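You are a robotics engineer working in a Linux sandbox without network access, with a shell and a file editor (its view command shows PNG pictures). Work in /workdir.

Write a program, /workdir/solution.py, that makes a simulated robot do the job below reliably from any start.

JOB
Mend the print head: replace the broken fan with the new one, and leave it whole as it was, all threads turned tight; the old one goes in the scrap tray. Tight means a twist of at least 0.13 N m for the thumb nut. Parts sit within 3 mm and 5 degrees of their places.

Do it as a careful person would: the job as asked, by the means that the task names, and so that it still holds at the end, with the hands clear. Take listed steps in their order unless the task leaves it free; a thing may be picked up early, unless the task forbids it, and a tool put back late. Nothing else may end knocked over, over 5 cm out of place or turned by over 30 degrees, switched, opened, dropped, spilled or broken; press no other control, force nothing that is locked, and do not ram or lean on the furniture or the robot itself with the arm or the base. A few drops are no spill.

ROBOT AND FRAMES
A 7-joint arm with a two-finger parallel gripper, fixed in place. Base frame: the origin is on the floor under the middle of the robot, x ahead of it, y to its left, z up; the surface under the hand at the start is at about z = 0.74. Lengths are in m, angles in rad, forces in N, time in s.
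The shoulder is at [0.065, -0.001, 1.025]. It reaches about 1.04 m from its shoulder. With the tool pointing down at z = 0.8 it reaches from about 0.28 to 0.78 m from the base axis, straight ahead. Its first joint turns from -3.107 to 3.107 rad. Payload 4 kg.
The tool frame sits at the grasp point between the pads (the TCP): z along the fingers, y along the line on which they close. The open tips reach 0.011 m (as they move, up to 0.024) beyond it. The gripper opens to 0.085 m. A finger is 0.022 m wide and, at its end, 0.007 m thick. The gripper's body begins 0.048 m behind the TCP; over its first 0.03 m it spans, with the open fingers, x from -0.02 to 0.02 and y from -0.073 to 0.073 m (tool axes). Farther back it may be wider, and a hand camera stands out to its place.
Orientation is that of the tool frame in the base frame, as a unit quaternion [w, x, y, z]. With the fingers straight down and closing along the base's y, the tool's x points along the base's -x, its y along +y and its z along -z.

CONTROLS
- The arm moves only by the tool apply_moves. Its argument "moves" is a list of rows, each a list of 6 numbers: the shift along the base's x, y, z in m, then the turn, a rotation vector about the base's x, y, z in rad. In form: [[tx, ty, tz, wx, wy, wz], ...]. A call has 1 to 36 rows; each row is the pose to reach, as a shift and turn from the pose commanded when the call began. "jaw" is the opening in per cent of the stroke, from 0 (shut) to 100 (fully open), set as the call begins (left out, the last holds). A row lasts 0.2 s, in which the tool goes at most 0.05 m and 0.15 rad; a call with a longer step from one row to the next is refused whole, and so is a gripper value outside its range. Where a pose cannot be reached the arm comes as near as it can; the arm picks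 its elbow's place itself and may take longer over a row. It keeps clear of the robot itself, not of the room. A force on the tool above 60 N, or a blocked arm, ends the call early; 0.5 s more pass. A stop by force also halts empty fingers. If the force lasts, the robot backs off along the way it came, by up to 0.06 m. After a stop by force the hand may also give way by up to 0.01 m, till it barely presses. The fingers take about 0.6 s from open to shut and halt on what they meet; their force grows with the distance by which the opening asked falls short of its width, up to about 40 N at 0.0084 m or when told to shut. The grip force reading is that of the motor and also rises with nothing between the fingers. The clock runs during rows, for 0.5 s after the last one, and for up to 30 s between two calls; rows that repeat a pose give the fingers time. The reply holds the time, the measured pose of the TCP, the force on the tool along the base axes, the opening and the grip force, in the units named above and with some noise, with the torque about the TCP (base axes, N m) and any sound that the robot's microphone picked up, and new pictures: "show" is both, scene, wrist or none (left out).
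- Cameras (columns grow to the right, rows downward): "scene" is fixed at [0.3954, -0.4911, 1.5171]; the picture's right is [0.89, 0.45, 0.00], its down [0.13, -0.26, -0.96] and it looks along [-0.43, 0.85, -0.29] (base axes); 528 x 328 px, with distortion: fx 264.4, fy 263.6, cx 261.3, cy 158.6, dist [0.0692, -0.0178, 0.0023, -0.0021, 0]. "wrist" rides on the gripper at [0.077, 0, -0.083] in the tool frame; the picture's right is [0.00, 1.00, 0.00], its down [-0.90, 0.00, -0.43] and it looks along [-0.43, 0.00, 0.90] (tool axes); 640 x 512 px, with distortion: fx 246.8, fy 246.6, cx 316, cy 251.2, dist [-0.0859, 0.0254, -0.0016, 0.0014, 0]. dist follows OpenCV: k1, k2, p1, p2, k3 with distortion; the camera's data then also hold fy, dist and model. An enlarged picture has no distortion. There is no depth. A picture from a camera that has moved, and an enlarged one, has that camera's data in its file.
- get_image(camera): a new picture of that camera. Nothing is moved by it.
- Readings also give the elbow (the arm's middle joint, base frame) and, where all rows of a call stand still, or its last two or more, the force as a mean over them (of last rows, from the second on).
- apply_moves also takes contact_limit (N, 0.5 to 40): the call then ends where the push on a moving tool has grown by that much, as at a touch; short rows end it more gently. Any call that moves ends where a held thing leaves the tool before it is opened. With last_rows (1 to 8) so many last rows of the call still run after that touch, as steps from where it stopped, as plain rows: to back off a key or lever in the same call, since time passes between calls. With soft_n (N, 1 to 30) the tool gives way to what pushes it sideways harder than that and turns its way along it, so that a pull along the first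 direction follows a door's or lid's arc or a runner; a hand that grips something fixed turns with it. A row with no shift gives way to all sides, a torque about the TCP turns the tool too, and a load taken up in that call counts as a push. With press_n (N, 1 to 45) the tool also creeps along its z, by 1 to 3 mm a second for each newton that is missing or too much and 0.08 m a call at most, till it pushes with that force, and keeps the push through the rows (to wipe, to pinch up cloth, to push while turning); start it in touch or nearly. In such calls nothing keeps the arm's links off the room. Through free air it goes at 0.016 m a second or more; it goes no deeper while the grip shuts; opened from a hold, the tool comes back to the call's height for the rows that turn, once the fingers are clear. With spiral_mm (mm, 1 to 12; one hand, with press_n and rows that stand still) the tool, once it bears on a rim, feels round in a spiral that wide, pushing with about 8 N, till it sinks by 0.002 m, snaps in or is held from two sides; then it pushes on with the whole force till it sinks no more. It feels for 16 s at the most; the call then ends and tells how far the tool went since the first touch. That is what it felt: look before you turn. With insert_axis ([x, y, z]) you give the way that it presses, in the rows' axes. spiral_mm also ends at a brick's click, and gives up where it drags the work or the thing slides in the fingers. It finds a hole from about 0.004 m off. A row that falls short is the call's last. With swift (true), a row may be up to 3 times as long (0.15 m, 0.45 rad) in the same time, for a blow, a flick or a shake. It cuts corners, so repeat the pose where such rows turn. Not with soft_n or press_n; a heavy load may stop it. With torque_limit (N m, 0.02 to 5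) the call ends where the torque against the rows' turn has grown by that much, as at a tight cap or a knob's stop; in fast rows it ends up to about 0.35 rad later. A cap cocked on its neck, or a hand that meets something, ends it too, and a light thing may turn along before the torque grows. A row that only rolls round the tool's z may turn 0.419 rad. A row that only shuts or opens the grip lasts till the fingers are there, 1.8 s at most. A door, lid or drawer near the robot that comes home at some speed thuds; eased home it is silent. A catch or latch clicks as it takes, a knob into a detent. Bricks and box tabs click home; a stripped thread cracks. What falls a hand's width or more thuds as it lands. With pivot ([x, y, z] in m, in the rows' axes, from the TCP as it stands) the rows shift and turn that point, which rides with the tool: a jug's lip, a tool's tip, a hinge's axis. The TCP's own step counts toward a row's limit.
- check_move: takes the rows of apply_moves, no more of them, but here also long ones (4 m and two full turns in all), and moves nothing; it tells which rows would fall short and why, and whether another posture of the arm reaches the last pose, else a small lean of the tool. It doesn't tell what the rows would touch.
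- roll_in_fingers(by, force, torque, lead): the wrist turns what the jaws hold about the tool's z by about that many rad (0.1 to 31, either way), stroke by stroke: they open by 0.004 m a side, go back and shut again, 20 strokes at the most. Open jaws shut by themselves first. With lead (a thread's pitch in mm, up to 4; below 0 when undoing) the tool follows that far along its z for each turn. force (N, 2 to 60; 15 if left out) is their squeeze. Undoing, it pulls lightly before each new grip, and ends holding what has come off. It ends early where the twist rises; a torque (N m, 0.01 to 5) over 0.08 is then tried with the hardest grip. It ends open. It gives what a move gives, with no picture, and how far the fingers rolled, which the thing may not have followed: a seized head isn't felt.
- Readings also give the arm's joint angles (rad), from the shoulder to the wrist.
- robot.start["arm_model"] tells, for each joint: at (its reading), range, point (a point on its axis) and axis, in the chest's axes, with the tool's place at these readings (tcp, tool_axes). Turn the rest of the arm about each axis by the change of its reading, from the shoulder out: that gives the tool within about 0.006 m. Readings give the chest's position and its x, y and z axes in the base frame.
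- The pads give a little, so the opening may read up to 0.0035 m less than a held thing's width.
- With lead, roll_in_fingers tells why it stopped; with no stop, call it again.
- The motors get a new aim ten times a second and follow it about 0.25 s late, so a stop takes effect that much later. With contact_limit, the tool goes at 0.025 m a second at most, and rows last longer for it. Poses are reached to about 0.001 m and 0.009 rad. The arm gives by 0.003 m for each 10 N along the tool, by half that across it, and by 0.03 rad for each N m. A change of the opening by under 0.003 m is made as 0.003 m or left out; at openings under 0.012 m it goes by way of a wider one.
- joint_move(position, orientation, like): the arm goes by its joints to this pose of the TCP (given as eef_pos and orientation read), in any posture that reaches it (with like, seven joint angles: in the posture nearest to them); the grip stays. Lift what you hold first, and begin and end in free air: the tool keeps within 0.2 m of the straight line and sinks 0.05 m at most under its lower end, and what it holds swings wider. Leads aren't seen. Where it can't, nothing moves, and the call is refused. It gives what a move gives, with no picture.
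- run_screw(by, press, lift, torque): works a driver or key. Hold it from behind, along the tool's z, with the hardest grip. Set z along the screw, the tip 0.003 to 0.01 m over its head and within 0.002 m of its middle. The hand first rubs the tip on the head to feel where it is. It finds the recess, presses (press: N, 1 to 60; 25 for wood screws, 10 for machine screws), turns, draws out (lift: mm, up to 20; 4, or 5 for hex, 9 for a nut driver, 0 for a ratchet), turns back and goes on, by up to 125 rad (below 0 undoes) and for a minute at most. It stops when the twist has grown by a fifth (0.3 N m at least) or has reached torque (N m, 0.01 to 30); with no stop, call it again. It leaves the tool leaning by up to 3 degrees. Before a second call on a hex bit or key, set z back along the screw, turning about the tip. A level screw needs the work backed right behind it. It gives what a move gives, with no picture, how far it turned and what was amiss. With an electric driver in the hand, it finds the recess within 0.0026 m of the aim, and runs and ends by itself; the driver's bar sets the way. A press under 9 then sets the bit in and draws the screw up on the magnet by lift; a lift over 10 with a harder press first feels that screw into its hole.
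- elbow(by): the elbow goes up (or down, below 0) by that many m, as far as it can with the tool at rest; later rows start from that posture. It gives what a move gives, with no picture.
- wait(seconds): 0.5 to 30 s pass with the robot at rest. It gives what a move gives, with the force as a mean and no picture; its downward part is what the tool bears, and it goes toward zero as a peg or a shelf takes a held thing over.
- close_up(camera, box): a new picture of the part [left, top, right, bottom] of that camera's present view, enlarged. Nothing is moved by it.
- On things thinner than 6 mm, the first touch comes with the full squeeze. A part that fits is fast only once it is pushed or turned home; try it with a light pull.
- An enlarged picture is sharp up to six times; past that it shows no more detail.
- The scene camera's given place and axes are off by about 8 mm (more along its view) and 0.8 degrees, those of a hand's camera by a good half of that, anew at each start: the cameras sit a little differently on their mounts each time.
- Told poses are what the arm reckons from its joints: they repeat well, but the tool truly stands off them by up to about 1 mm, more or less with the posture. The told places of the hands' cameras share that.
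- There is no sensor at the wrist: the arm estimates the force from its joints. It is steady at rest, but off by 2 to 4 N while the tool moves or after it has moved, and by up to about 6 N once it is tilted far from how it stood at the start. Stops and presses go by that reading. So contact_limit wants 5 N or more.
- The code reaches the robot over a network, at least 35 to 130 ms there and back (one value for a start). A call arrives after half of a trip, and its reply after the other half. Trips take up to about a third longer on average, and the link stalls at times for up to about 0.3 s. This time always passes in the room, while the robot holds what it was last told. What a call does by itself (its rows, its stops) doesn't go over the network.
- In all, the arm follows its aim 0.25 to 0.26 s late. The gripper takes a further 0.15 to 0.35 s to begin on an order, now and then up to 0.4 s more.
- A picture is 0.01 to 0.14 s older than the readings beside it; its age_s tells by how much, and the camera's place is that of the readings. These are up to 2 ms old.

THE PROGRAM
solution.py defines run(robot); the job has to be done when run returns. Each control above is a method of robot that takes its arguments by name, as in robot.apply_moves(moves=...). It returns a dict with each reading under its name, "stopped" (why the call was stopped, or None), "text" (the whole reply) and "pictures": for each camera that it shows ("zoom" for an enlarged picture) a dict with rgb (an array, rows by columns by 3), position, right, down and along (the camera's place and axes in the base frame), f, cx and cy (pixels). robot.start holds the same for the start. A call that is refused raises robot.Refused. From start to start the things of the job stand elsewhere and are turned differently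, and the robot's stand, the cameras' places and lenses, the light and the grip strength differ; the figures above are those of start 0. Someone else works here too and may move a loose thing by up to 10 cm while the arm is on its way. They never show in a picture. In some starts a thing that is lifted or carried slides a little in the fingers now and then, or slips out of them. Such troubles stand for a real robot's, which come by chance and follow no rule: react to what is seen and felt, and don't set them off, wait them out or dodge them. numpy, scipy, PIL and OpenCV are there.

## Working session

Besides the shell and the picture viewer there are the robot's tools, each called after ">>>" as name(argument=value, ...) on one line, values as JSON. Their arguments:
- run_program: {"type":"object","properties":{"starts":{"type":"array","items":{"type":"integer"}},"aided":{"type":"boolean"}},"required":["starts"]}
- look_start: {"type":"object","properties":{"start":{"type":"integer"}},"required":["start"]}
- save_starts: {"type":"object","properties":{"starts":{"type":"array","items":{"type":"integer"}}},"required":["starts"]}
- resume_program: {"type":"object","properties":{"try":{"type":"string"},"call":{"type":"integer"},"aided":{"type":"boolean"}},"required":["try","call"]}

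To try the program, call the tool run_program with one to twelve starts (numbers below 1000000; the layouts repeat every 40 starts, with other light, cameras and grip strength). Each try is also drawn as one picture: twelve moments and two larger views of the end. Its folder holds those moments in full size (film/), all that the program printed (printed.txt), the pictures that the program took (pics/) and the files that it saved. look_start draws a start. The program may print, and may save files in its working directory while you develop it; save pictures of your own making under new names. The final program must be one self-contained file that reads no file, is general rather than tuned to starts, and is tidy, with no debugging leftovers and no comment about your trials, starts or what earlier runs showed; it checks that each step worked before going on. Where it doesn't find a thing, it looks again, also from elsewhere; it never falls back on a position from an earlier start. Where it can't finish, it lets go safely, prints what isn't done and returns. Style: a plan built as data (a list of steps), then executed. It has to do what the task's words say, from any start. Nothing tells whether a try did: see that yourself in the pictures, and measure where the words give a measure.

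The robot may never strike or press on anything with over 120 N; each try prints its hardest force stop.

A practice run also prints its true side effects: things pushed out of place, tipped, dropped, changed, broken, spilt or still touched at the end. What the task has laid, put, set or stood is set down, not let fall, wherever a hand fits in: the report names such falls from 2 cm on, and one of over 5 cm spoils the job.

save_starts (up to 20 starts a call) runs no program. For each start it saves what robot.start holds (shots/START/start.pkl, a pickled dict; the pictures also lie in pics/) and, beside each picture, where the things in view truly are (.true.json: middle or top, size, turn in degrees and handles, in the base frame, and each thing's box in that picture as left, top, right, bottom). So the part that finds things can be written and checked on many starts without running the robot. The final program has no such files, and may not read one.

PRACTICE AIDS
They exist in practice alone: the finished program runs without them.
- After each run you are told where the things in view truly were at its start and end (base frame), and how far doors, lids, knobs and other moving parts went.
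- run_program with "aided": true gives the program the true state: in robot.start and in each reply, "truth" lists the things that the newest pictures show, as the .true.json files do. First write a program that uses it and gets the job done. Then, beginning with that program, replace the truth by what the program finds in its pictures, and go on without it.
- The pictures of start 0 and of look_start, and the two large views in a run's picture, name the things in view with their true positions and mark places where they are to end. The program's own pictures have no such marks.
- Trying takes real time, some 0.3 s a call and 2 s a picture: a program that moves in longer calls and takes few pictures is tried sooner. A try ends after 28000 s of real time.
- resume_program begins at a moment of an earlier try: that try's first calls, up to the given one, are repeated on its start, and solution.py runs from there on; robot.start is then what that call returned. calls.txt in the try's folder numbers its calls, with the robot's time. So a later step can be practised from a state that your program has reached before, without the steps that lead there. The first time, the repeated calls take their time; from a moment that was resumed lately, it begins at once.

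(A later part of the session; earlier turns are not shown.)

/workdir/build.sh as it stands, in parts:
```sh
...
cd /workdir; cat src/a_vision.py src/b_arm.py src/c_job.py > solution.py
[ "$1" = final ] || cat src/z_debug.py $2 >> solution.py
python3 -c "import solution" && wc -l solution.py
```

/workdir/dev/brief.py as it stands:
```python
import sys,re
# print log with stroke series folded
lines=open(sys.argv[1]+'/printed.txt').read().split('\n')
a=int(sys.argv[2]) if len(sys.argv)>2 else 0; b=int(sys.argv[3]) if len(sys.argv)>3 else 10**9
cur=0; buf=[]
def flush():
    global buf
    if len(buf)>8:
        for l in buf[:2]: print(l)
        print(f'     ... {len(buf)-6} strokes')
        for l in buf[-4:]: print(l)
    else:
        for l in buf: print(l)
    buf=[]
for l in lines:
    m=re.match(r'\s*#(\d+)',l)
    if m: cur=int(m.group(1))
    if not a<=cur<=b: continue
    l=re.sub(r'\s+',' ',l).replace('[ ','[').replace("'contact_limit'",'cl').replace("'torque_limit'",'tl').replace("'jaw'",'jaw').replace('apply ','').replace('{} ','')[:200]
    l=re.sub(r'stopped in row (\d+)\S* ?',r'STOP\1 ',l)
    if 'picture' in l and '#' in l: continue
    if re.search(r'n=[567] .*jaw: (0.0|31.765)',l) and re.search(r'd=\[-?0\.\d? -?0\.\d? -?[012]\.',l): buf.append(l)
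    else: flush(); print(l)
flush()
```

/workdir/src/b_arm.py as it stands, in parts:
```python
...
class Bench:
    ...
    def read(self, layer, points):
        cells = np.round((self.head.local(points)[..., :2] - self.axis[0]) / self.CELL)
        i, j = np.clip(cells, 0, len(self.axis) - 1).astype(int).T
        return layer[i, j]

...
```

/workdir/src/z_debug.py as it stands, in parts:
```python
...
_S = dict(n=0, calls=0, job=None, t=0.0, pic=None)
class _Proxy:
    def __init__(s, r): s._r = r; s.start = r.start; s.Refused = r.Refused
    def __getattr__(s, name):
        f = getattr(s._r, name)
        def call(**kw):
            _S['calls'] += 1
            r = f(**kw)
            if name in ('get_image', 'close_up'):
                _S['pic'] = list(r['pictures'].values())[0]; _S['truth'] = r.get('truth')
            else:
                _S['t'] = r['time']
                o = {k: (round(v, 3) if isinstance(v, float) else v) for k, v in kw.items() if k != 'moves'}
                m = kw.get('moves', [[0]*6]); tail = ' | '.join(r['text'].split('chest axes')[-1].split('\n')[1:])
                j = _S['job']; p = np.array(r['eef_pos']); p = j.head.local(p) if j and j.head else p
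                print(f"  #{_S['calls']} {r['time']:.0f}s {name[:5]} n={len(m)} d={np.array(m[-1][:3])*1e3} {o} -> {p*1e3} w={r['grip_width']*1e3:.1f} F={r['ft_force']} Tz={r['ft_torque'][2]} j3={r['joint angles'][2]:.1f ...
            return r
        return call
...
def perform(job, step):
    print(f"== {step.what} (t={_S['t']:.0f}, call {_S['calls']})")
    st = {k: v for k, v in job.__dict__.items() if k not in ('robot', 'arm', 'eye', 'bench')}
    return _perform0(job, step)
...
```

>>> run_program(starts=[2,5,9,21,33,36], aided=true)

```text
start 2: the program ran to its end; ended at 1081 s after 519 calls; force stops 0; side effects: none; picture: runs/014_start2/film.png
truly, at the start (base frame, m): new fan middle [0.068, 0.623, 0.747], turned 37.0 degrees; fan guard middle [0.445, 0.389, 0.807], turned -45.0 degrees; thumb nut middle [0.417, 0.389, 0.809], turned -45.0 degrees; thumb nut middle [0.474, 0.389, 0.809], turned -45.0 degrees; broken fan middle [0.445, 0.389, 0.791], turned -45.0 degrees; scrap tray top [0.27, 0.571, 0.744], turned 58.0 degrees; scrap tray middle [0.27, 0.571, 0.754], turned 58.0 degrees
truly, at the end (base frame, m): new fan middle [0.445, 0.39, 0.791], turned 45.0 degrees; fan guard middle [0.446, 0.39, 0.807], turned -45.0 degrees; thumb nut middle [0.417, 0.389, 0.809], turned -66.0 degrees; thumb nut middle [0.474, 0.389, 0.809], turned -43.0 degrees; broken fan middle [0.272, 0.572, 0.751], turned 58.0 degrees; scrap tray top [0.27, 0.571, 0.744], turned 58.0 degrees; scrap tray middle [0.27, 0.571, 0.754], turned 58.0 degrees; print head leaflet middle [0.46, 0.758, 0.873], turned -41.0 degrees
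0.] {'by': 1.3, 'force': 40, 'torque': 0.25, 'lead': 0.8} -> [20.8 19.8 89.2] w=29.2 F=[-1.4, -1.4, -1.0] Tz=-0.06 j3=0.2 j7=-1.1  fingers rolled: 1.292 | strokes: 2
  #504 1040s apply n=4 d=[ 0.  0. 30.] {} -> [ 20.9  19.4 118.8] w=29.2 F=[-0.5, -2.2, -1.7] Tz=-0.14 j3=0.2 j7=-1.1  
  #505 1042s apply n=11 d=[-0.4  0.9 -0.2] {'jaw': 31.765} -> [ 19.9  20.  118.9] w=25.9 F=[-1.8, 0.1, 0.9] Tz=-0.19 j3=-0.1 j7=-0.0  
  #506 1044s apply n=2 d=[ -0.  -0. -10.] {} -> [ 19.8  19.7 108.9] w=25.9 F=[-2.0, -1.7, 0.5] Tz=-0.02 j3=-0.1 j7=-0.0  
  #507 1045s apply n=6 d=[  0.   0. -20.] {'contact_limit': 8} -> [19.9 19.9 88.9] w=25.9 F=[-4.0, -0.8, -0.1] Tz=0.07 j3=-0.1 j7=-0.0  
  #508 1053s roll_ n=1 d=[0. 0. 0.] {'by': 1.3, 'force': 40, 'torque': 0.25, 'lead': 0.8} -> [20.7 19.4 89.2] w=29.2 F=[-0.4, -0.3, 0.7] Tz=0.02 j3=0.2 j7=-1.1  fingers rolled: 1.292 | strokes: 2
  #509 1054s apply n=4 d=[ 0.  0. 30.] {} -> [ 21.1  19.4 118.9] w=29.2 F=[-1.8, -0.9, -0.9] Tz=-0.06 j3=0.2 j7=-1.1  
  #510 1057s apply n=12 d=[-0.2  1.1 -0.2] {'jaw': 31.765} -> [ 19.9  19.9 118.8] w=25.9 F=[-1.9, 0.0, -1.2] Tz=0.05 j3=-0.1 j7=-0.0  
  #511 1058s apply n=2 d=[  0.   0. -10.] {} -> [ 19.6  20.4 108.8] w=25.9 F=[-0.4, -2.1, 1.4] Tz=0.28 j3=-0.1 j7=-0.0  
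  #512 1059s apply n=2 d=[-0.  -0.2  0. ] {} -> [ 20.   20.2 108.3] w=25.9 F=[-1.0, -2.0, 2.2] Tz=0.16 j3=-0.1 j7=-0.0  
  #513 1061s apply n=6 d=[  0.   0. -20.] {'contact_limit': 8} -> [19.9 19.7 88.4] w=25.9 F=[-2.9, -1.0, 2.1] Tz=0.17 j3=-0.1 j7=-0.0  
  #514 1074s roll_ n=1 d=[0. 0. 0.] {'by': 1.3, 'force': 40, 'torque': 0.25, 'lead': 0.8} -> [20.4 19.7 88.7] w=29.2 F=[-3.4, -1.0, 1.5] Tz=0.09 j3=-0.0 j7=-0.3 the twist at the wrist rose to the torque asked for fingers rolled: 0.035 | strokes: 2 | stopped: the twist at the wrist rose to the torque asked for
  #515 1075s apply n=4 d=[ 0.  0. 30.] {} -> [ 20.6  19.9 118.9] w=29.2 F=[-1.6, -1.4, 1.1] Tz=-0.18 j3=-0.0 j7=-0.3  
== check the print head (t=1075, call 515)
  #516 1078s apply n=11 d=[-28.5   0.5  11.2] {'jaw': 100.0} -> [  0.2   0.5 129.7] w=85.1 F=[-1.5, -0.4, -0.5] Tz=-0.24 j3=-0.3 j7=0.6  
  #517 picture v059 zoom
    fit v059 ['NUT'] share=0.94 [-19.9 -19.9  62.8] yaw=-146.4 tilt=0.8
  #518 picture v060 zoom
    fit v060 ['NUT'] share=0.98 [20.  20.2 63.3] yaw=-146.0 tilt=0.4
== take the hand away (t=1078, call 518)
  #519 1081s apply n=9 d=[-56.1 -57.3  90.1] {} -> [  1.2 -79.7 220.3] w=85.1 F=[-1.4, 0.5, 0.1] Tz=-0.02 j3=-0.1 j7=-0.0  
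The print head is mended.

start 5: the program ran to its end; ended at 1043 s after 509 calls; force stops 0; side effects: none; picture: runs/014_start5/film.png
truly, at the start (base frame, m): new fan middle [0.277, 0.551, 0.747], turned -41.0 degrees; fan guard middle [0.551, 0.283, 0.807], turned -45.0 degrees; thumb nut middle [0.523, 0.283, 0.809], turned -45.0 degrees; thumb nut middle [0.58, 0.283, 0.809], turned -45.0 degrees; broken fan middle [0.551, 0.283, 0.791], turned -45.0 degrees; scrap tray top [0.443, 0.456, 0.744], turned 61.0 degrees; scrap tray middle [0.443, 0.456, 0.754], turned 61.0 degrees
truly, at the end (base frame, m): new fan middle [0.552, 0.283, 0.791], turned -45.0 degrees; fan guard middle [0.551, 0.284, 0.807], turned -45.0 degrees; thumb nut middle [0.523, 0.283, 0.809], turned -12.0 degrees; thumb nut middle [0.58, 0.283, 0.809], turned -111.0 degrees; broken fan middle [0.441, 0.458, 0.751], turned -119.0 degrees; scrap tray top [0.443, 0.456, 0.744], turned 61.0 degrees; scrap tray middle [0.443, 0.456, 0.754], turned 61.0 degrees
7=-0.9  
tighten the rear thumb nut: the rear nut does not get tight
  #493 1001s apply n=4 d=[ 0.  0. 20.] {} -> [ 21.2  19.3 139.4] w=29.3 F=[-0.6, 1.1, -1.8] Tz=0.19 j3=0.2 j7=-0.9  
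  #494 1004s apply n=11 d=[ -0.6   1.2 -20.3] {'jaw': 31.765} -> [ 19.9  20.  118.9] w=25.9 F=[0.1, 2.1, -2.2] Tz=0.22 j3=-0.1 j7=0.2  
  #495 1005s apply n=2 d=[ -0.  -0. -10.] {} -> [ 19.6  19.3 109.2] w=25.9 F=[-0.3, 1.4, -1.6] Tz=0.15 j3=-0.1 j7=0.2  
  #496 1006s apply n=2 d=[ 0.3  0.1 -0.1] {} -> [ 19.7  20.1 108.6] w=25.9 F=[-0.7, 1.8, -0.7] Tz=0.09 j3=-0.1 j7=0.2  
  #497 1008s apply n=6 d=[  0.   0. -20.] {'contact_limit': 8} -> [19.9 20.5 88.8] w=25.9 F=[-0.2, 1.4, -1.8] Tz=0.1 j3=-0.1 j7=0.2  
  #498 1015s roll_ n=1 d=[0. 0. 0.] {'by': 1.3, 'force': 40, 'torque': 0.25, 'lead': 0.8} -> [21.5 19.4 89. ] w=29.3 F=[-0.3, 1.6, -1.3] Tz=0.2 j3=0.2 j7=-0.9  fingers rolled: 1.292 | strokes: 2
  #499 1017s apply n=4 d=[ 0.  0. 30.] {} -> [ 21.5  19.5 119.2] w=29.3 F=[-0.3, 1.0, -0.9] Tz=0.29 j3=0.2 j7=-0.9  
  #500 1020s apply n=11 d=[-0.7  1.5 -0.1] {'jaw': 31.765} -> [ 20.   20.5 118.3] w=25.9 F=[0.4, 1.2, -1.4] Tz=0.15 j3=-0.1 j7=0.2  
  #501 1020s apply n=2 d=[-0.2 -0.1 -9.7] {} -> [ 20.4  20.  108.4] w=25.9 F=[0.4, 1.1, -1.7] Tz=0.29 j3=-0.1 j7=0.2  
  #502 1022s apply n=2 d=[-0.1  0.1  0.2] {} -> [ 20.2  20.  108.8] w=25.9 F=[0.2, 1.2, -2.0] Tz=0.29 j3=-0.1 j7=0.2  
  #503 1023s apply n=6 d=[  0.   0. -20.] {'contact_limit': 8} -> [20.1 20.1 89.1] w=25.9 F=[-0.6, 0.1, -1.1] Tz=0.25 j3=-0.1 j7=0.2  
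  #504 1036s roll_ n=1 d=[0. 0. 0.] {'by': 1.3, 'force': 40, 'torque': 0.25, 'lead': 0.8} -> [20.8 20.1 89.4] w=29.3 F=[0.9, 1.5, -1.3] Tz=0.1 j3=-0.1 j7=0.0 the twist at the wrist rose to the torque asked for fingers rolled: 0.035 | strokes: 2 | stopped: the twist at the wrist rose to the torque asked for
  #505 1037s apply n=4 d=[ 0.  0. 30.] {} -> [ 21.2  20.4 119.4] w=29.3 F=[-0.4, 0.6, -1.3] Tz=0.42 j3=-0.1 j7=0.0  
== check the print head (t=1037, call 505)
  #506 1040s apply n=9 d=[-29.1   0.4  10.6] {'jaw': 100.0} -> [  0.3   0.  129.4] w=85.2 F=[-1.1, 1.6, -0.2] Tz=-0.02 j3=-0.3 j7=0.9  
  #507 picture v067 zoom
    fit v067 ['NUT'] share=0.98 [-19.9 -19.9  62.7] yaw=-146.6 tilt=0.6
  #508 picture v068 zoom
    fit v068 ['NUT'] share=1.00 [20.1 20.3 63.1] yaw=128.1 tilt=0.6
== take the hand away (t=1040, call 508)
  #509 1043s apply n=13 d=[-69.  -40.5  90.3] {} -> [-21.  -77.  220.7] w=85.2 F=[-0.5, 2.1, -0.2] Tz=0.29 j3=-0.1 j7=-0.0  
The print head is mended.

start 9: the program ran to its end; ended at 901 s after 459 calls; force stops 0; side effects: none; picture: runs/014_start9/film.png
truly, at the start (base frame, m): new fan middle [0.469, 0.316, 0.747], turned 90.0 degrees; fan guard middle [0.54, -0.09, 0.807], turned -90.0 degrees; thumb nut middle [0.52, -0.07, 0.809], turned -90.0 degrees; thumb nut middle [0.56, -0.11, 0.809], turned -90.0 degrees; broken fan middle [0.54, -0.09, 0.791], turned -90.0 degrees; scrap tray top [0.617, 0.156, 0.744], turned -165.0 degrees; scrap tray middle [0.617, 0.156, 0.754], turned -165.0 degrees
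truly, at the end (base frame, m): new fan middle [0.54, -0.09, 0.791], turned 89.0 degrees; fan guard middle [0.541, -0.091, 0.807], turned -90.0 degrees; thumb nut middle [0.52, -0.07, 0.809], turned -79.0 degrees; thumb nut middle [0.56, -0.11, 0.809], turned -102.0 degrees; broken fan middle [0.62, 0.152, 0.751], turned 15.0 degrees; scrap tray top [0.617, 0.156, 0.744], turned -165.0 degrees; scrap tray middle [0.617, 0.156, 0.754], turned -165.0 degrees; print head leaflet middle [0.826, 0.137, 0.873], turned -85.0 degrees
=4 d=[ 0.  0. 30.] {} -> [ 20.8  19.8 118.3] w=28.8 F=[-1.7, -0.4, -0.8] Tz=-0.24 j3=0.5 j7=-0.7  
  #443 857s apply n=11 d=[0.3 1.1 0.3] {'jaw': 31.765} -> [ 20.   20.6 119. ] w=26.0 F=[-0.4, 0.3, 0.6] Tz=-0.14 j3=0.2 j7=0.3  
  #444 858s apply n=2 d=[ -0.2   0.  -10. ] {} -> [ 19.6  19.7 108.7] w=26.0 F=[-1.3, 1.1, 1.2] Tz=0.09 j3=0.2 j7=0.3  
  #445 859s apply n=2 d=[ 0.1 -0.1  0.1] {} -> [ 19.5  19.8 109. ] w=26.0 F=[-1.3, 1.1, 1.2] Tz=0.08 j3=0.2 j7=0.3  
  #446 860s apply n=2 d=[ 0.1 -0.2 -0. ] {} -> [ 19.5  19.8 108.9] w=26.0 F=[-1.3, 1.0, 1.3] Tz=0.09 j3=0.2 j7=0.3  
  #447 861s apply n=2 d=[ 0.1 -0.2  0. ] {} -> [ 20.4  20.3 108.8] w=26.0 F=[-1.2, 0.2, 0.7] Tz=-0.15 j3=0.2 j7=0.3  
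  #448 862s apply n=6 d=[  0.   0. -20.] {'contact_limit': 8} -> [20.4 20.3 88.6] w=26.0 F=[0.3, 1.1, 2.6] Tz=0.02 j3=0.2 j7=0.3  
  #449 870s roll_ n=1 d=[0. 0. 0.] {'by': 1.3, 'force': 40, 'torque': 0.25, 'lead': 0.8} -> [20.9 19.7 88.9] w=29.2 F=[-0.7, 0.7, 0.1] Tz=0.1 j3=0.4 j7=-0.8  fingers rolled: 1.292 | strokes: 2
  #450 871s apply n=4 d=[ 0.  0. 30.] {} -> [ 20.9  19.3 118.8] w=29.2 F=[-0.7, 0.5, -2.2] Tz=-0.1 j3=0.5 j7=-0.8  
  #451 874s apply n=11 d=[0.5 1.  0.1] {'jaw': 31.765} -> [ 19.5  19.5 119.5] w=26.0 F=[0.7, -1.7, -0.7] Tz=-0.07 j3=0.1 j7=0.3  
  #452 875s apply n=2 d=[  0.2  -0.2 -10.2] {} -> [ 19.7  20.  108.7] w=26.0 F=[0.3, 0.0, -0.1] Tz=0.04 j3=0.1 j7=0.3  
  #453 877s apply n=6 d=[  0.   0. -20.] {'contact_limit': 8} -> [19.7 20.2 88.6] w=26.0 F=[0.1, 0.1, 1.3] Tz=-0.01 j3=0.1 j7=0.3  
  #454 893s roll_ n=1 d=[0. 0. 0.] {'by': 1.3, 'force': 40, 'torque': 0.2, 'lead': 0.8} -> [20.  19.6 88.9] w=29.2 F=[0.1, 0.1, 0.1] Tz=0.08 j3=0.2 j7=-0.1 the twist at the wrist rose to the torque asked for fingers rolled: 0.925 | strokes: 2 | stopped: the twist at the wrist rose to the torque asked for
  #455 894s apply n=4 d=[ 0.  0. 30.] {} -> [ 19.8  19.7 119.4] w=29.2 F=[-0.1, -0.6, -2.0] Tz=0.0 j3=0.3 j7=-0.2  
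== check the print head (t=894, call 455)
  #456 898s apply n=13 d=[-19.6  20.   10.9] {'jaw': 100.0} -> [ -0.4  -0.3 129.7] w=84.8 F=[-1.0, -1.1, -0.5] Tz=-0.02 j3=-0.1 j7=0.9  
  #457 picture v062 zoom
    fit v062 ['NUT'] share=1.00 [-20.1 -20.   62.9] yaw=59.5 tilt=0.3
  #458 picture v063 zoom
    fit v063 ['NUT'] share=0.97 [20.  20.1 62.9] yaw=-146.2 tilt=0.4
== take the hand away (t=898, call 458)
  #459 900s apply n=9 d=[-78.6  13.9  90.1] {} -> [-13.8 -79.2 220. ] w=84.8 F=[0.3, -1.3, -0.1] Tz=-0.11 j3=0.1 j7=0.1  
The print head is mended.

start 21: the program ran to its end; ended at 415 s after 195 calls; force stops 0; side effects: none; picture: runs/014_start21/film.png
truly, at the start (base frame, m): new fan middle [0.359, 0.76, 0.747], turned -72.0 degrees; fan guard middle [0.551, 0.424, 0.807], turned -45.0 degrees; thumb nut middle [0.523, 0.424, 0.809], turned -45.0 degrees; thumb nut middle [0.58, 0.424, 0.809], turned -45.0 degrees; broken fan middle [0.551, 0.424, 0.791], turned -45.0 degrees; scrap tray top [0.401, 0.562, 0.744], turned 76.0 degrees
truly, at the end (base frame, m): new fan middle [0.373, 0.825, 0.747], turned -74.0 degrees; fan guard middle [0.238, 0.656, 0.748], turned -45.0 degrees; thumb nut middle [0.404, 0.441, 0.746], turned 46.0 degrees; thumb nut middle [0.287, 0.602, 0.746], turned 45.0 degrees; broken fan middle [0.4, 0.563, 0.751], turned -104.0 degrees; scrap tray top [0.401, 0.562, 0.744], turned 76.0 degrees; scrap tray middle [0.401, 0.562, 0.754], turned 76.0 degrees
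-0.0  
  #178 385s apply n=2 d=[0. 0. 0.] {'jaw': 0.0} -> [ 0.4  0.3 66.9] w=49.9 F=[-0.2, -0.9, 0.4] Tz=0.12 j3=-0.3 j7=-0.0  
  #179 388s apply n=11 d=[ 0.   0.  36.4] {'contact_limit': 20} -> [  0.7   0.4 103.5] w=49.9 F=[-0.9, -1.4, 0.8] Tz=-0.3 j3=-0.3 j7=-0.0  
  #180 391s apply n=11 d=[-151.6  136.2   -1.5] {} -> [-202.8   -9.   101.6] w=49.9 F=[1.2, -0.4, 0.2] Tz=-0.08 j3=-0.1 j7=-1.3  
  #181 picture v027 zoom
    fit v027 ['TRAY'] share=0.75 [-204.3   -8.6    0.8] yaw=120.9 tilt=0.2
  #182 392s apply n=3 d=[ -0.8   1.  -54.3] {} -> [-204.5   -8.7   47.1] w=49.9 F=[1.4, -2.3, 0.9] Tz=0.13 j3=-0.0 j7=-1.3  
  #183 395s apply n=10 d=[  0.   0. -24.] {'contact_limit': 6} -> [-204.5   -8.3   27.1] w=49.9 F=[0.3, -2.1, 6.2] Tz=0.14 j3=-0.0 j7=-1.3  
  #184 396s apply n=4 d=[ 0.  0. -5.] {'contact_limit': 6} -> [-204.4   -8.3   27.1] w=49.9 F=[0.6, -1.3, 2.9] Tz=0.13 j3=-0.0 j7=-1.3 stopped in row 4: the force on the tool changed by as much a 
  #185 398s apply n=2 d=[0. 0. 0.] {'jaw': 68.235} -> [-204.5   -8.4   27.1] w=58.8 F=[0.6, -1.1, 2.5] Tz=0.13 j3=-0.0 j7=-1.3  
  #186 400s apply n=5 d=[ 0.  0. 45.] {} -> [-204.2   -8.3   72. ] w=58.8 F=[-1.4, -1.0, 0.8] Tz=-0.27 j3=-0.0 j7=-1.3  
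  #187 401s apply n=4 d=[-0.4 -1.   3.4] {'jaw': 75.294} -> [-204.3   -9.5   75. ] w=64.7 F=[1.1, -2.1, 0.2] Tz=0.09 j3=-0.0 j7=-1.3  
  #188 picture v028 zoom
    fit v028 ['OLD_FAN'] share=0.97 [-205.1   -7.8    4.5] yaw=-59.2 tilt=0.1
== put the new fan on the studs (t=401, call 188)
  #189 406s apply n=21 d=[-38.  188.5  -1.7] {'jaw': 75.294} -> [-364.2   98.1   73.3] w=64.7 F=[0.2, -0.2, -1.2] Tz=-0.2 j3=-0.7 j7=0.8  
  #190 picture v029 zoom
    fit v029 ['NEW_FAN'] share=0.05 [-378.4  108.1    0.2] yaw=92.1 tilt=0.0
  #191 409s apply n=10 d=[-33.8 -68.5 134.3] {} -> [-339.6   25.7  208. ] w=64.7 F=[2.3, -1.0, -0.6] Tz=0.05 j3=-0.4 j7=-0.1  
  #192 picture v030 wide
  #193 picture v031 zoom
    fit v031 ['NEW_FAN'] share=1.00 [-408.5  158.8    0.5] yaw=60.5 tilt=0.0
Stopped: the new fan is out of reach.
Not done: put the new fan on the studs; put the fan guard back; screw on the front thumb nut; screw on the rear thumb nut; tighten the front thumb nut; tighten the rear thumb nut; check the print head; take the hand away.
  #194 411s apply n=4 d=[ 0.  0. 20.] {} -> [-340.    26.   227.8] w=64.7 F=[0.6, -0.2, 1.1] Tz=-0.2 j3=-0.3 j7=-0.1  
  #195 414s apply n=16 d=[ 163.5 -309.5   -7.8] {} -> [ -5.8 -80.  219.7] w=64.7 F=[-0.5, 1.0, 1.9] Tz=-0.03 j3=-0.3 j7=-0.1

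start 33: the program ran to its end; ended at 574 s after 344 calls; force stops 0; side effects: none; picture: runs/014_start33/film.png
truly, at the start (base frame, m): new fan middle [0.363, 0.53, 0.747], turned -114.0 degrees; fan guard middle [0.445, 0.389, 0.807], turned -45.0 degrees; thumb nut middle [0.417, 0.389, 0.809], turned -45.0 degrees; thumb nut middle [0.474, 0.389, 0.809], turned -45.0 degrees; broken fan middle [0.445, 0.389, 0.791], turned -45.0 degrees; scrap tray top [0.205, 0.757, 0.744], turned -45.0 degrees
truly, at the end (base frame, m): new fan middle [0.446, 0.39, 0.791], turned -135.0 degrees; fan guard middle [0.276, 0.479, 0.748], turned -45.0 degrees; thumb nut middle [0.343, 0.457, 0.746], turned 46.0 degrees; thumb nut middle [0.55, 0.478, 0.746], turned 45.0 degrees; broken fan middle [0.205, 0.755, 0.751], turned -45.0 degrees; scrap tray top [0.205, 0.757, 0.744], turned -45.0 degrees
-0.8  
  #327 picture v052 zoom
    fit v052 ['GUARD'] share=0.97 [ 0.3  0.  59. ] yaw=0.1 tilt=2.1
  #328 551s apply n=3 d=[  0.3  -0.2 -28.2] {} -> [ -0.1  -0.6 107.9] w=23.2 F=[0.0, -0.1, -0.4] Tz=0.14 j3=0.0 j7=-0.8  
  #329 552s apply n=2 d=[ 0.2 -0.   0.1] {} -> [ -0.2  -0.5 108.3] w=23.2 F=[-0.1, -0.2, -0.4] Tz=0.14 j3=0.0 j7=-0.8  
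  #330 553s apply n=2 d=[ 0.2 -0.1 -0. ] {} -> [ -0.2  -0.5 108.2] w=23.2 F=[-0.1, -0.2, -0.4] Tz=0.14 j3=0.0 j7=-0.8  
  #331 554s apply n=2 d=[ 0.2 -0.1 -0. ] {} -> [  1.3  -0.  108.2] w=23.2 F=[0.4, 0.1, -0.2] Tz=0.09 j3=0.0 j7=-0.8  
  #332 556s apply n=6 d=[  0.   0. -20.] {'contact_limit': 8} -> [ 1.1 -0.5 87.8] w=23.2 F=[1.0, -0.4, -0.5] Tz=0.21 j3=0.0 j7=-0.8  
  #333 557s apply n=2 d=[0. 0. 0.] {'jaw': 0.0} -> [ 0.2  0.2 88.4] w=14.7 F=[1.6, 0.5, 0.1] Tz=0.15 j3=0.0 j7=-0.8  
  #334 559s apply n=7 d=[ 0.   0.  21.7] {'contact_limit': 20} -> [  0.8  -0.2 110.2] w=14.7 F=[1.2, 0.2, -2.6] Tz=-0.11 j3=0.0 j7=-0.8  
put the fan guard back: the guard does not sit flat on the head
  #335 560s apply n=4 d=[ 0.  0. 20.] {} -> [  1.1   0.  129.7] w=14.7 F=[0.7, 0.2, -1.7] Tz=-0.01 j3=0.0 j7=-0.8  
Stopped: every attempt failed.
Not done: put the fan guard back; screw on the front thumb nut; screw on the rear thumb nut; tighten the front thumb nut; tighten the rear thumb nut; check the print head; take the hand away.
  #336 562s apply n=4 d=[ 0.  0. 20.] {} -> [  1.2  -0.4 149.8] w=14.7 F=[1.1, 0.1, -1.8] Tz=-0.09 j3=0.0 j7=-0.8  
  #337 564s apply n=10 d=[-170.4   89.   -65.5] {} -> [-183.2  -56.4   84. ] w=14.7 F=[0.5, -0.8, 0.0] Tz=0.08 j3=0.0 j7=-1.1  
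  #338 picture v053 wide
  #339 picture v054 zoom
    fit v054 ['GUARD'] share=0.97 [-183.5  -56.6   55. ] yaw=0.3 tilt=0.8 in hand [  0.2  -0.3 -29.1] tilt=1.1 (was [  0.1  -1.  -29.4])
  #340 566s apply n=3 d=[ -0.1   1.1 -35.2] {} -> [-184.2  -56.    48.6] w=14.7 F=[0.1, -0.1, -1.0] Tz=0.06 j3=0.0 j7=-1.1  
  #341 568s apply n=10 d=[  0.   0. -24.] {'contact_limit': 6} -> [-183.8  -55.2   29.4] w=14.4 F=[0.1, 1.5, 0.1] Tz=0.2 j3=0.0 j7=-1.1 stopped in row 10: the force on the tool changed by as much  
  #342 570s apply n=2 d=[0. 0. 0.] {'jaw': 26.471} -> [-183.9  -55.1   29.4] w=22.4 F=[0.2, 1.8, -0.3] Tz=0.2 j3=0.0 j7=-1.1  
  #343 571s apply n=5 d=[ 0.  0. 45.] {} -> [-183.9  -55.6   74.9] w=22.4 F=[2.4, -0.3, -1.1] Tz=-0.15 j3=0.0 j7=-1.1  
  #344 574s apply n=10 d=[ 114.  -147.1  145.4] {} -> [  0.7 -80.  219.4] w=22.4 F=[1.8, 0.3, -0.1] Tz=0.06 j3=-0.2 j7=-0.1

start 36: the program ran to its end; ended at 224 s after 136 calls; force stops 0; side effects: none; picture: runs/014_start36/film.png
truly, at the start (base frame, m): new fan middle [0.484, 0.482, 0.747], turned -174.0 degrees; fan guard middle [0.657, 0.318, 0.807], turned -45.0 degrees; thumb nut middle [0.629, 0.318, 0.809], turned -45.0 degrees; thumb nut middle [0.686, 0.318, 0.809], turned -45.0 degrees; broken fan middle [0.657, 0.318, 0.791], turned -45.0 degrees; scrap tray top [0.314, 0.558, 0.744], turned -59.0 degrees
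truly, at the end (base frame, m): new fan middle [0.484, 0.482, 0.747], turned -174.0 degrees; fan guard middle [0.657, 0.318, 0.807], turned -45.0 degrees; thumb nut middle [0.518, 0.349, 0.75], turned 98.0 degrees; thumb nut middle [0.686, 0.318, 0.809], turned -45.0 degrees; broken fan middle [0.657, 0.318, 0.791], turned -45.0 degrees; scrap tray top [0.314, 0.558, 0.744], turned -59.0 degrees; print head leaflet middle [0.632, 0.651, 0.873], turned -49.0 degrees; scrap tray middle [0.314, 0.558, 0.754], turned -59.0 degrees
t=0.0
  #114 picture v038 zoom
    fit v038 ['NUT'] share=0.37 [-224.9  -21.    -0. ] yaw=46.1 tilt=0.0
  #115 206s apply n=17 d=[ 245.1 -268.3 -118. ] {} -> [ 32.  -24.7 180.1] w=8.1 F=[-1.3, 0.1, -0.8] Tz=-0.11 j3=-0.4 j7=1.1  
  #116 picture v039 wide
  #117 picture v040 zoom
    fit v040 ['NUT'] share=0.55 [-120.4  -76.7    0. ] yaw=49.2 tilt=0.0
  #118 picture v041 zoom
    fit v041 ['NUT'] share=0.44 [17.  11.2 24. ] yaw=43.6 tilt=0.0
  #119 picture v042 zoom
    fit v042 ['NUT'] share=0.39 [ 15.  -13.7  24. ] yaw=46.6 tilt=0.0
  #120 211s apply n=19 d=[-85.8  93.5 119.2] {} -> [-95.  -19.5 300.1] w=8.1 F=[-0.5, 0.4, -0.8] Tz=-0.02 j3=-0.0 j7=-1.3  
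  #121 picture v043 wide
  #122 picture v044 zoom
    fit v044 ['NUT'] share=0.40 [-119.9  -76.1   -0. ] yaw=44.1 tilt=0.0
  #123 picture v045 zoom
    fit v045 ['NUT'] share=0.43 [-244.7  -27.    -0. ] yaw=45.6 tilt=0.0
  #124 picture v046 zoom
    fit v046 ['NUT'] share=0.34 [13.  11.6 24. ] yaw=44.6 tilt=0.0
  #125 215s apply n=14 d=[-221.6  210.5   -1.5] {} -> [-400.4  -29.8  298.1] w=8.1 F=[0.8, -1.6, -0.1] Tz=-0.08 j3=-0.1 j7=-1.3  
  #126 picture v047 wide
  #127 picture v048 zoom
    fit v048 ['NUT'] share=0.37 [-121.9  -80.5   -0. ] yaw=46.8 tilt=0.0
  #128 picture v049 zoom
    fit v049 ['NUT'] share=0.32 [-227.6  -26.9   -0. ] yaw=44.6 tilt=0.0
  #129 picture v050 zoom
    fit v050 ['NUT'] share=0.44 [-217.9  -13.7    0. ] yaw=46.9 tilt=0.0
  #130 219s apply n=17 d=[ 272.  -238.2 -118.1] {} -> [-40.   -3.1 179.7] w=8.1 F=[-0.6, -1.1, -0.1] Tz=-0.14 j3=-0.0 j7=-1.3  
  #131 picture v051 wide
  #132 picture v052 zoom
    fit v052 ['NUT'] share=0.50 [-122.1  -78.6    0. ] yaw=46.2 tilt=0.0
  #133 picture v053 zoom
    fit v053 ['NUT'] share=0.33 [-211.8  -15.    -0. ] yaw=45.8 tilt=0.0
  #134 picture v054 zoom
    fit v054 ['NUT'] share=0.29 [-250.9  -21.3   -0. ] yaw=44.3 tilt=0.0
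Stopped: the front nut is not to be found.
Not done: take off the front thumb nut; take off the rear thumb nut; take off the fan guard; put the broken fan in the scrap tray; put the new fan on the studs; put the fan guard back; screw on the front thumb nut; screw on the rear thumb nut; tighten the front thumb nut; tighten the rear thumb nut; check the print head; take the hand away.
  #135 221s apply n=4 d=[ 0.  0. 20.] {} -> [-40.   -3.3 200.1] w=8.1 F=[-0.5, 0.0, -1.6] Tz=-0.05 j3=-0.0 j7=-1.2  
  #136 224s apply n=13 d=[-39.9 -64.1  20.1] {} -> [-22.3 -76.3 220.6] w=8.1 F=[0.3, -0.2, -0.4] Tz=-0.03 j3=-0.3 j7=-0.1
```

```bash
cd /workdir && python3 - <<'E'
p='src/z_debug.py'; s=open(p).read()
s=s.replace("class _Proxy:","""import builtins as _bi
def _log(*a):
    with open('log.txt', 'a') as f: _bi.print(*a, file=f)
def print(*a):
    _log('>>', *a); _bi.print(f"[{_S['calls']}]", *a)
class _Proxy:""")
s=s.replace('print(f"  #','_log(f"  #').replace('print(f"    ','_log(f"    ').replace('print(f"==','_log(f"==')
open(p,'w').write(s)
p='dev/brief.py'; s=open(p).read()
s=s.replace("import sys,re","import sys,re,os").replace("open(sys.argv[1]+'/printed.txt')","open([f for f in (sys.argv[1]+'/log.txt',sys.argv[1]+'/printed.txt') if os.path.exists(f)][0])")
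open(p,'w').write(s)
E
for s in 2 5 9 21 33 36; do echo "--- $s"; grep -v "^  " runs/014_start$s/printed.txt | grep -v "^==" | cut -c1-150; done; python3 dev/brief.py runs/014_start36 74 100
```

```text
--- 2
put the fan guard back: the guard does not sit flat on the head
put the fan guard back: the guard does not sit flat on the head
put the fan guard back: the guard does not sit flat on the head
tighten the front thumb nut: the front nut does not get tight
tighten the front thumb nut: the front nut does not get tight
The print head is mended.
--- 5
screw on the rear thumb nut: the arm fell short
screw on the rear thumb nut: stopped in row 2: the held thing left the tool; the commanded pose is now the measured one
screw on the rear thumb nut: the rear nut does not run down
tighten the front thumb nut: the front nut does not get tight
tighten the rear thumb nut: the rear nut does not get tight
The print head is mended.
--- 9
put the fan guard back: the guard does not sit flat on the head
put the fan guard back: the guard does not sit flat on the head
The print head is mended.
--- 21
Stopped: the new fan is out of reach.
Not done: put the new fan on the studs; put the fan guard back; screw on the front thumb nut; screw on the rear thumb nut; tighten the front thumb nut
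--- 33
put the fan guard back: the guard does not sit flat on the head
put the fan guard back: the guard does not sit flat on the head
put the fan guard back: the guard does not sit flat on the head
put the fan guard back: the guard does not sit flat on the head
put the fan guard back: the guard does not sit flat on the head
put the fan guard back: the guard does not sit flat on the head
Stopped: every attempt failed.
Not done: put the fan guard back; screw on the front thumb nut; screw on the rear thumb nut; tighten the front thumb nut; tighten the rear thumb nut; 
--- 36
take off the front thumb nut: stopped in row 8: the held thing left the tool; the commanded pose is now the measured one
Stopped: the front nut is not to be found.
Not done: take off the front thumb nut; take off the rear thumb nut; take off the fan guard; put the broken fan in the scrap tray; put the new fan on 
 #74 161s n=6 d=[0. 0. 2.2] {jaw: 0.0} -> [-20.8 -18.5 93.7] w=20.1 F=[2.1, 3.1, -4.1] Tz=-0.05 j3=-0.3 j7=0.1 
 #75 164s n=6 d=[0. 0. -2.] {jaw: 31.765} -> [-19.7 -20.1 94.5] w=26.7 F=[-0.1, 0.6, 0.3] Tz=0.07 j3=0.8 j7=-1.0 
 #76 166s n=6 d=[0. 0. 2.2] {jaw: 0.0} -> [-20.7 -19.1 93.8] w=19.2 F=[0.1, 1.1, -3.1] Tz=-0.1 j3=-0.3 j7=0.1 
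 #77 169s n=6 d=[0. 0. -2.] {jaw: 31.765} -> [-19.5 -20.4 93.7] w=27.3 F=[-0.2, -0.3, -0.8] Tz=0.01 j3=0.8 j7=-0.9 
 #78 171s n=6 d=[0. 0. 2.2] {jaw: 0.0} -> [-20.6 -18.9 93.7] w=20.1 F=[1.3, 4.3, -3.8] Tz=-0.06 j3=-0.3 j7=0.1 
 #79 174s n=6 d=[0. 0. -2.] {jaw: 31.765} -> [-19.4 -20. 94.4] w=26.7 F=[-0.4, 0.1, -0.2] Tz=0.02 j3=0.8 j7=-0.9 
 #80 176s n=6 d=[0. 0. 2.2] {jaw: 0.0} -> [-20.6 -19.2 95.9] w=19.2 F=[0.7, 2.6, -1.1] Tz=-0.09 j3=-0.3 j7=0.1 
 #81 178s n=5 d=[0. 0. 12.] {cl: 12} -> [-19.5 -20.9 108.1] w=19.2 F=[-0.1, -0.4, -1.1] Tz=-0.13 j3=-0.3 j7=0.1 
 #82 180s n=8 d=[-53.3 82.3 -27.1] -> [-115.6 -0.4 80.6] w=0.0 F=[0.8, -0.4, -0.6] Tz=-0.1 j3=-0.3 j7=-0.0 STOP8 the held thing left the tool; the commande 
take off the front thumb nut: STOP8 the held thing left the tool; the commanded pose is now the measured one
 #83 181s n=2 d=[0. 0. 0.] {jaw: 9.412} -> [-115.9 -0.2 80.7] w=8.1 F=[0.8, -0.6, -0.5] Tz=-0.16 j3=-0.3 j7=-0.0 
 #84 183s n=4 d=[0. 0. 20.] -> [-115.9 -0.9 100.6] w=8.1 F=[-0.4, -0.6, -0.6] Tz=-0.07 j3=-0.3 j7=-0.0 
 #85 184s n=6 d=[-31.5 -24.7 119.3] -> [-120.4 -40.4 220.3] w=8.1 F=[-0.8, -0.5, -0.7] Tz=0.02 j3=-0.3 j7=-0.1 
 fit v016 ['NUT'] share=0.45 [-120.1 -76.8 0. ] yaw=44.0 tilt=0.0
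 fit v017 ['NUT'] share=0.32 [47.4 17.5 18. ] yaw=46.3 tilt=0.0
 fit v018 ['NUT'] share=0.29 [-260.6 -9.3 -0. ] yaw=46.0 tilt=0.0
 #90 186s n=4 d=[40.8 -41.7 79.9] -> [-62.4 -40.9 299.9] w=8.1 F=[0.5, -1.1, -0.1] Tz=-0.12 j3=-0.2 j7=-0.1 
 fit v020 ['NUT'] share=0.48 [-120. -76.6 0. ] yaw=46.4 tilt=0.0
 fit v021 ['NUT'] share=0.44 [16. 8.5 24. ] yaw=47.3 tilt=0.0
 fit v022 ['NUT'] share=0.32 [-245.4 -26.6 0. ] yaw=44.0 tilt=0.0
 #95 190s n=14 d=[-205.3 219.1 -1.8] -> [-362.2 -33. 297.6] w=8.1 F=[0.4, -0.5, -1.4] Tz=-0.17 j3=-0.3 j7=-0.1 
 fit v024 ['NUT'] share=0.47 [59.2 10.1 18. ] yaw=44.8 tilt=0.0
 fit v025 ['NUT'] share=0.35 [81.7 8.2 0. ] yaw=45.5 tilt=0.0
 fit v026 ['NUT'] share=0.50 [-120.7 -81. -0. ] yaw=43.0 tilt=0.0
 #100 194s n=16 d=[242.8 -253.6 -118. ] -> [-10.5 -37.8 179.8] w=8.1 F=[-0.4, -0.3, -1.0] Tz=-0.11 j3=-0.2 j7=-0.1 
```

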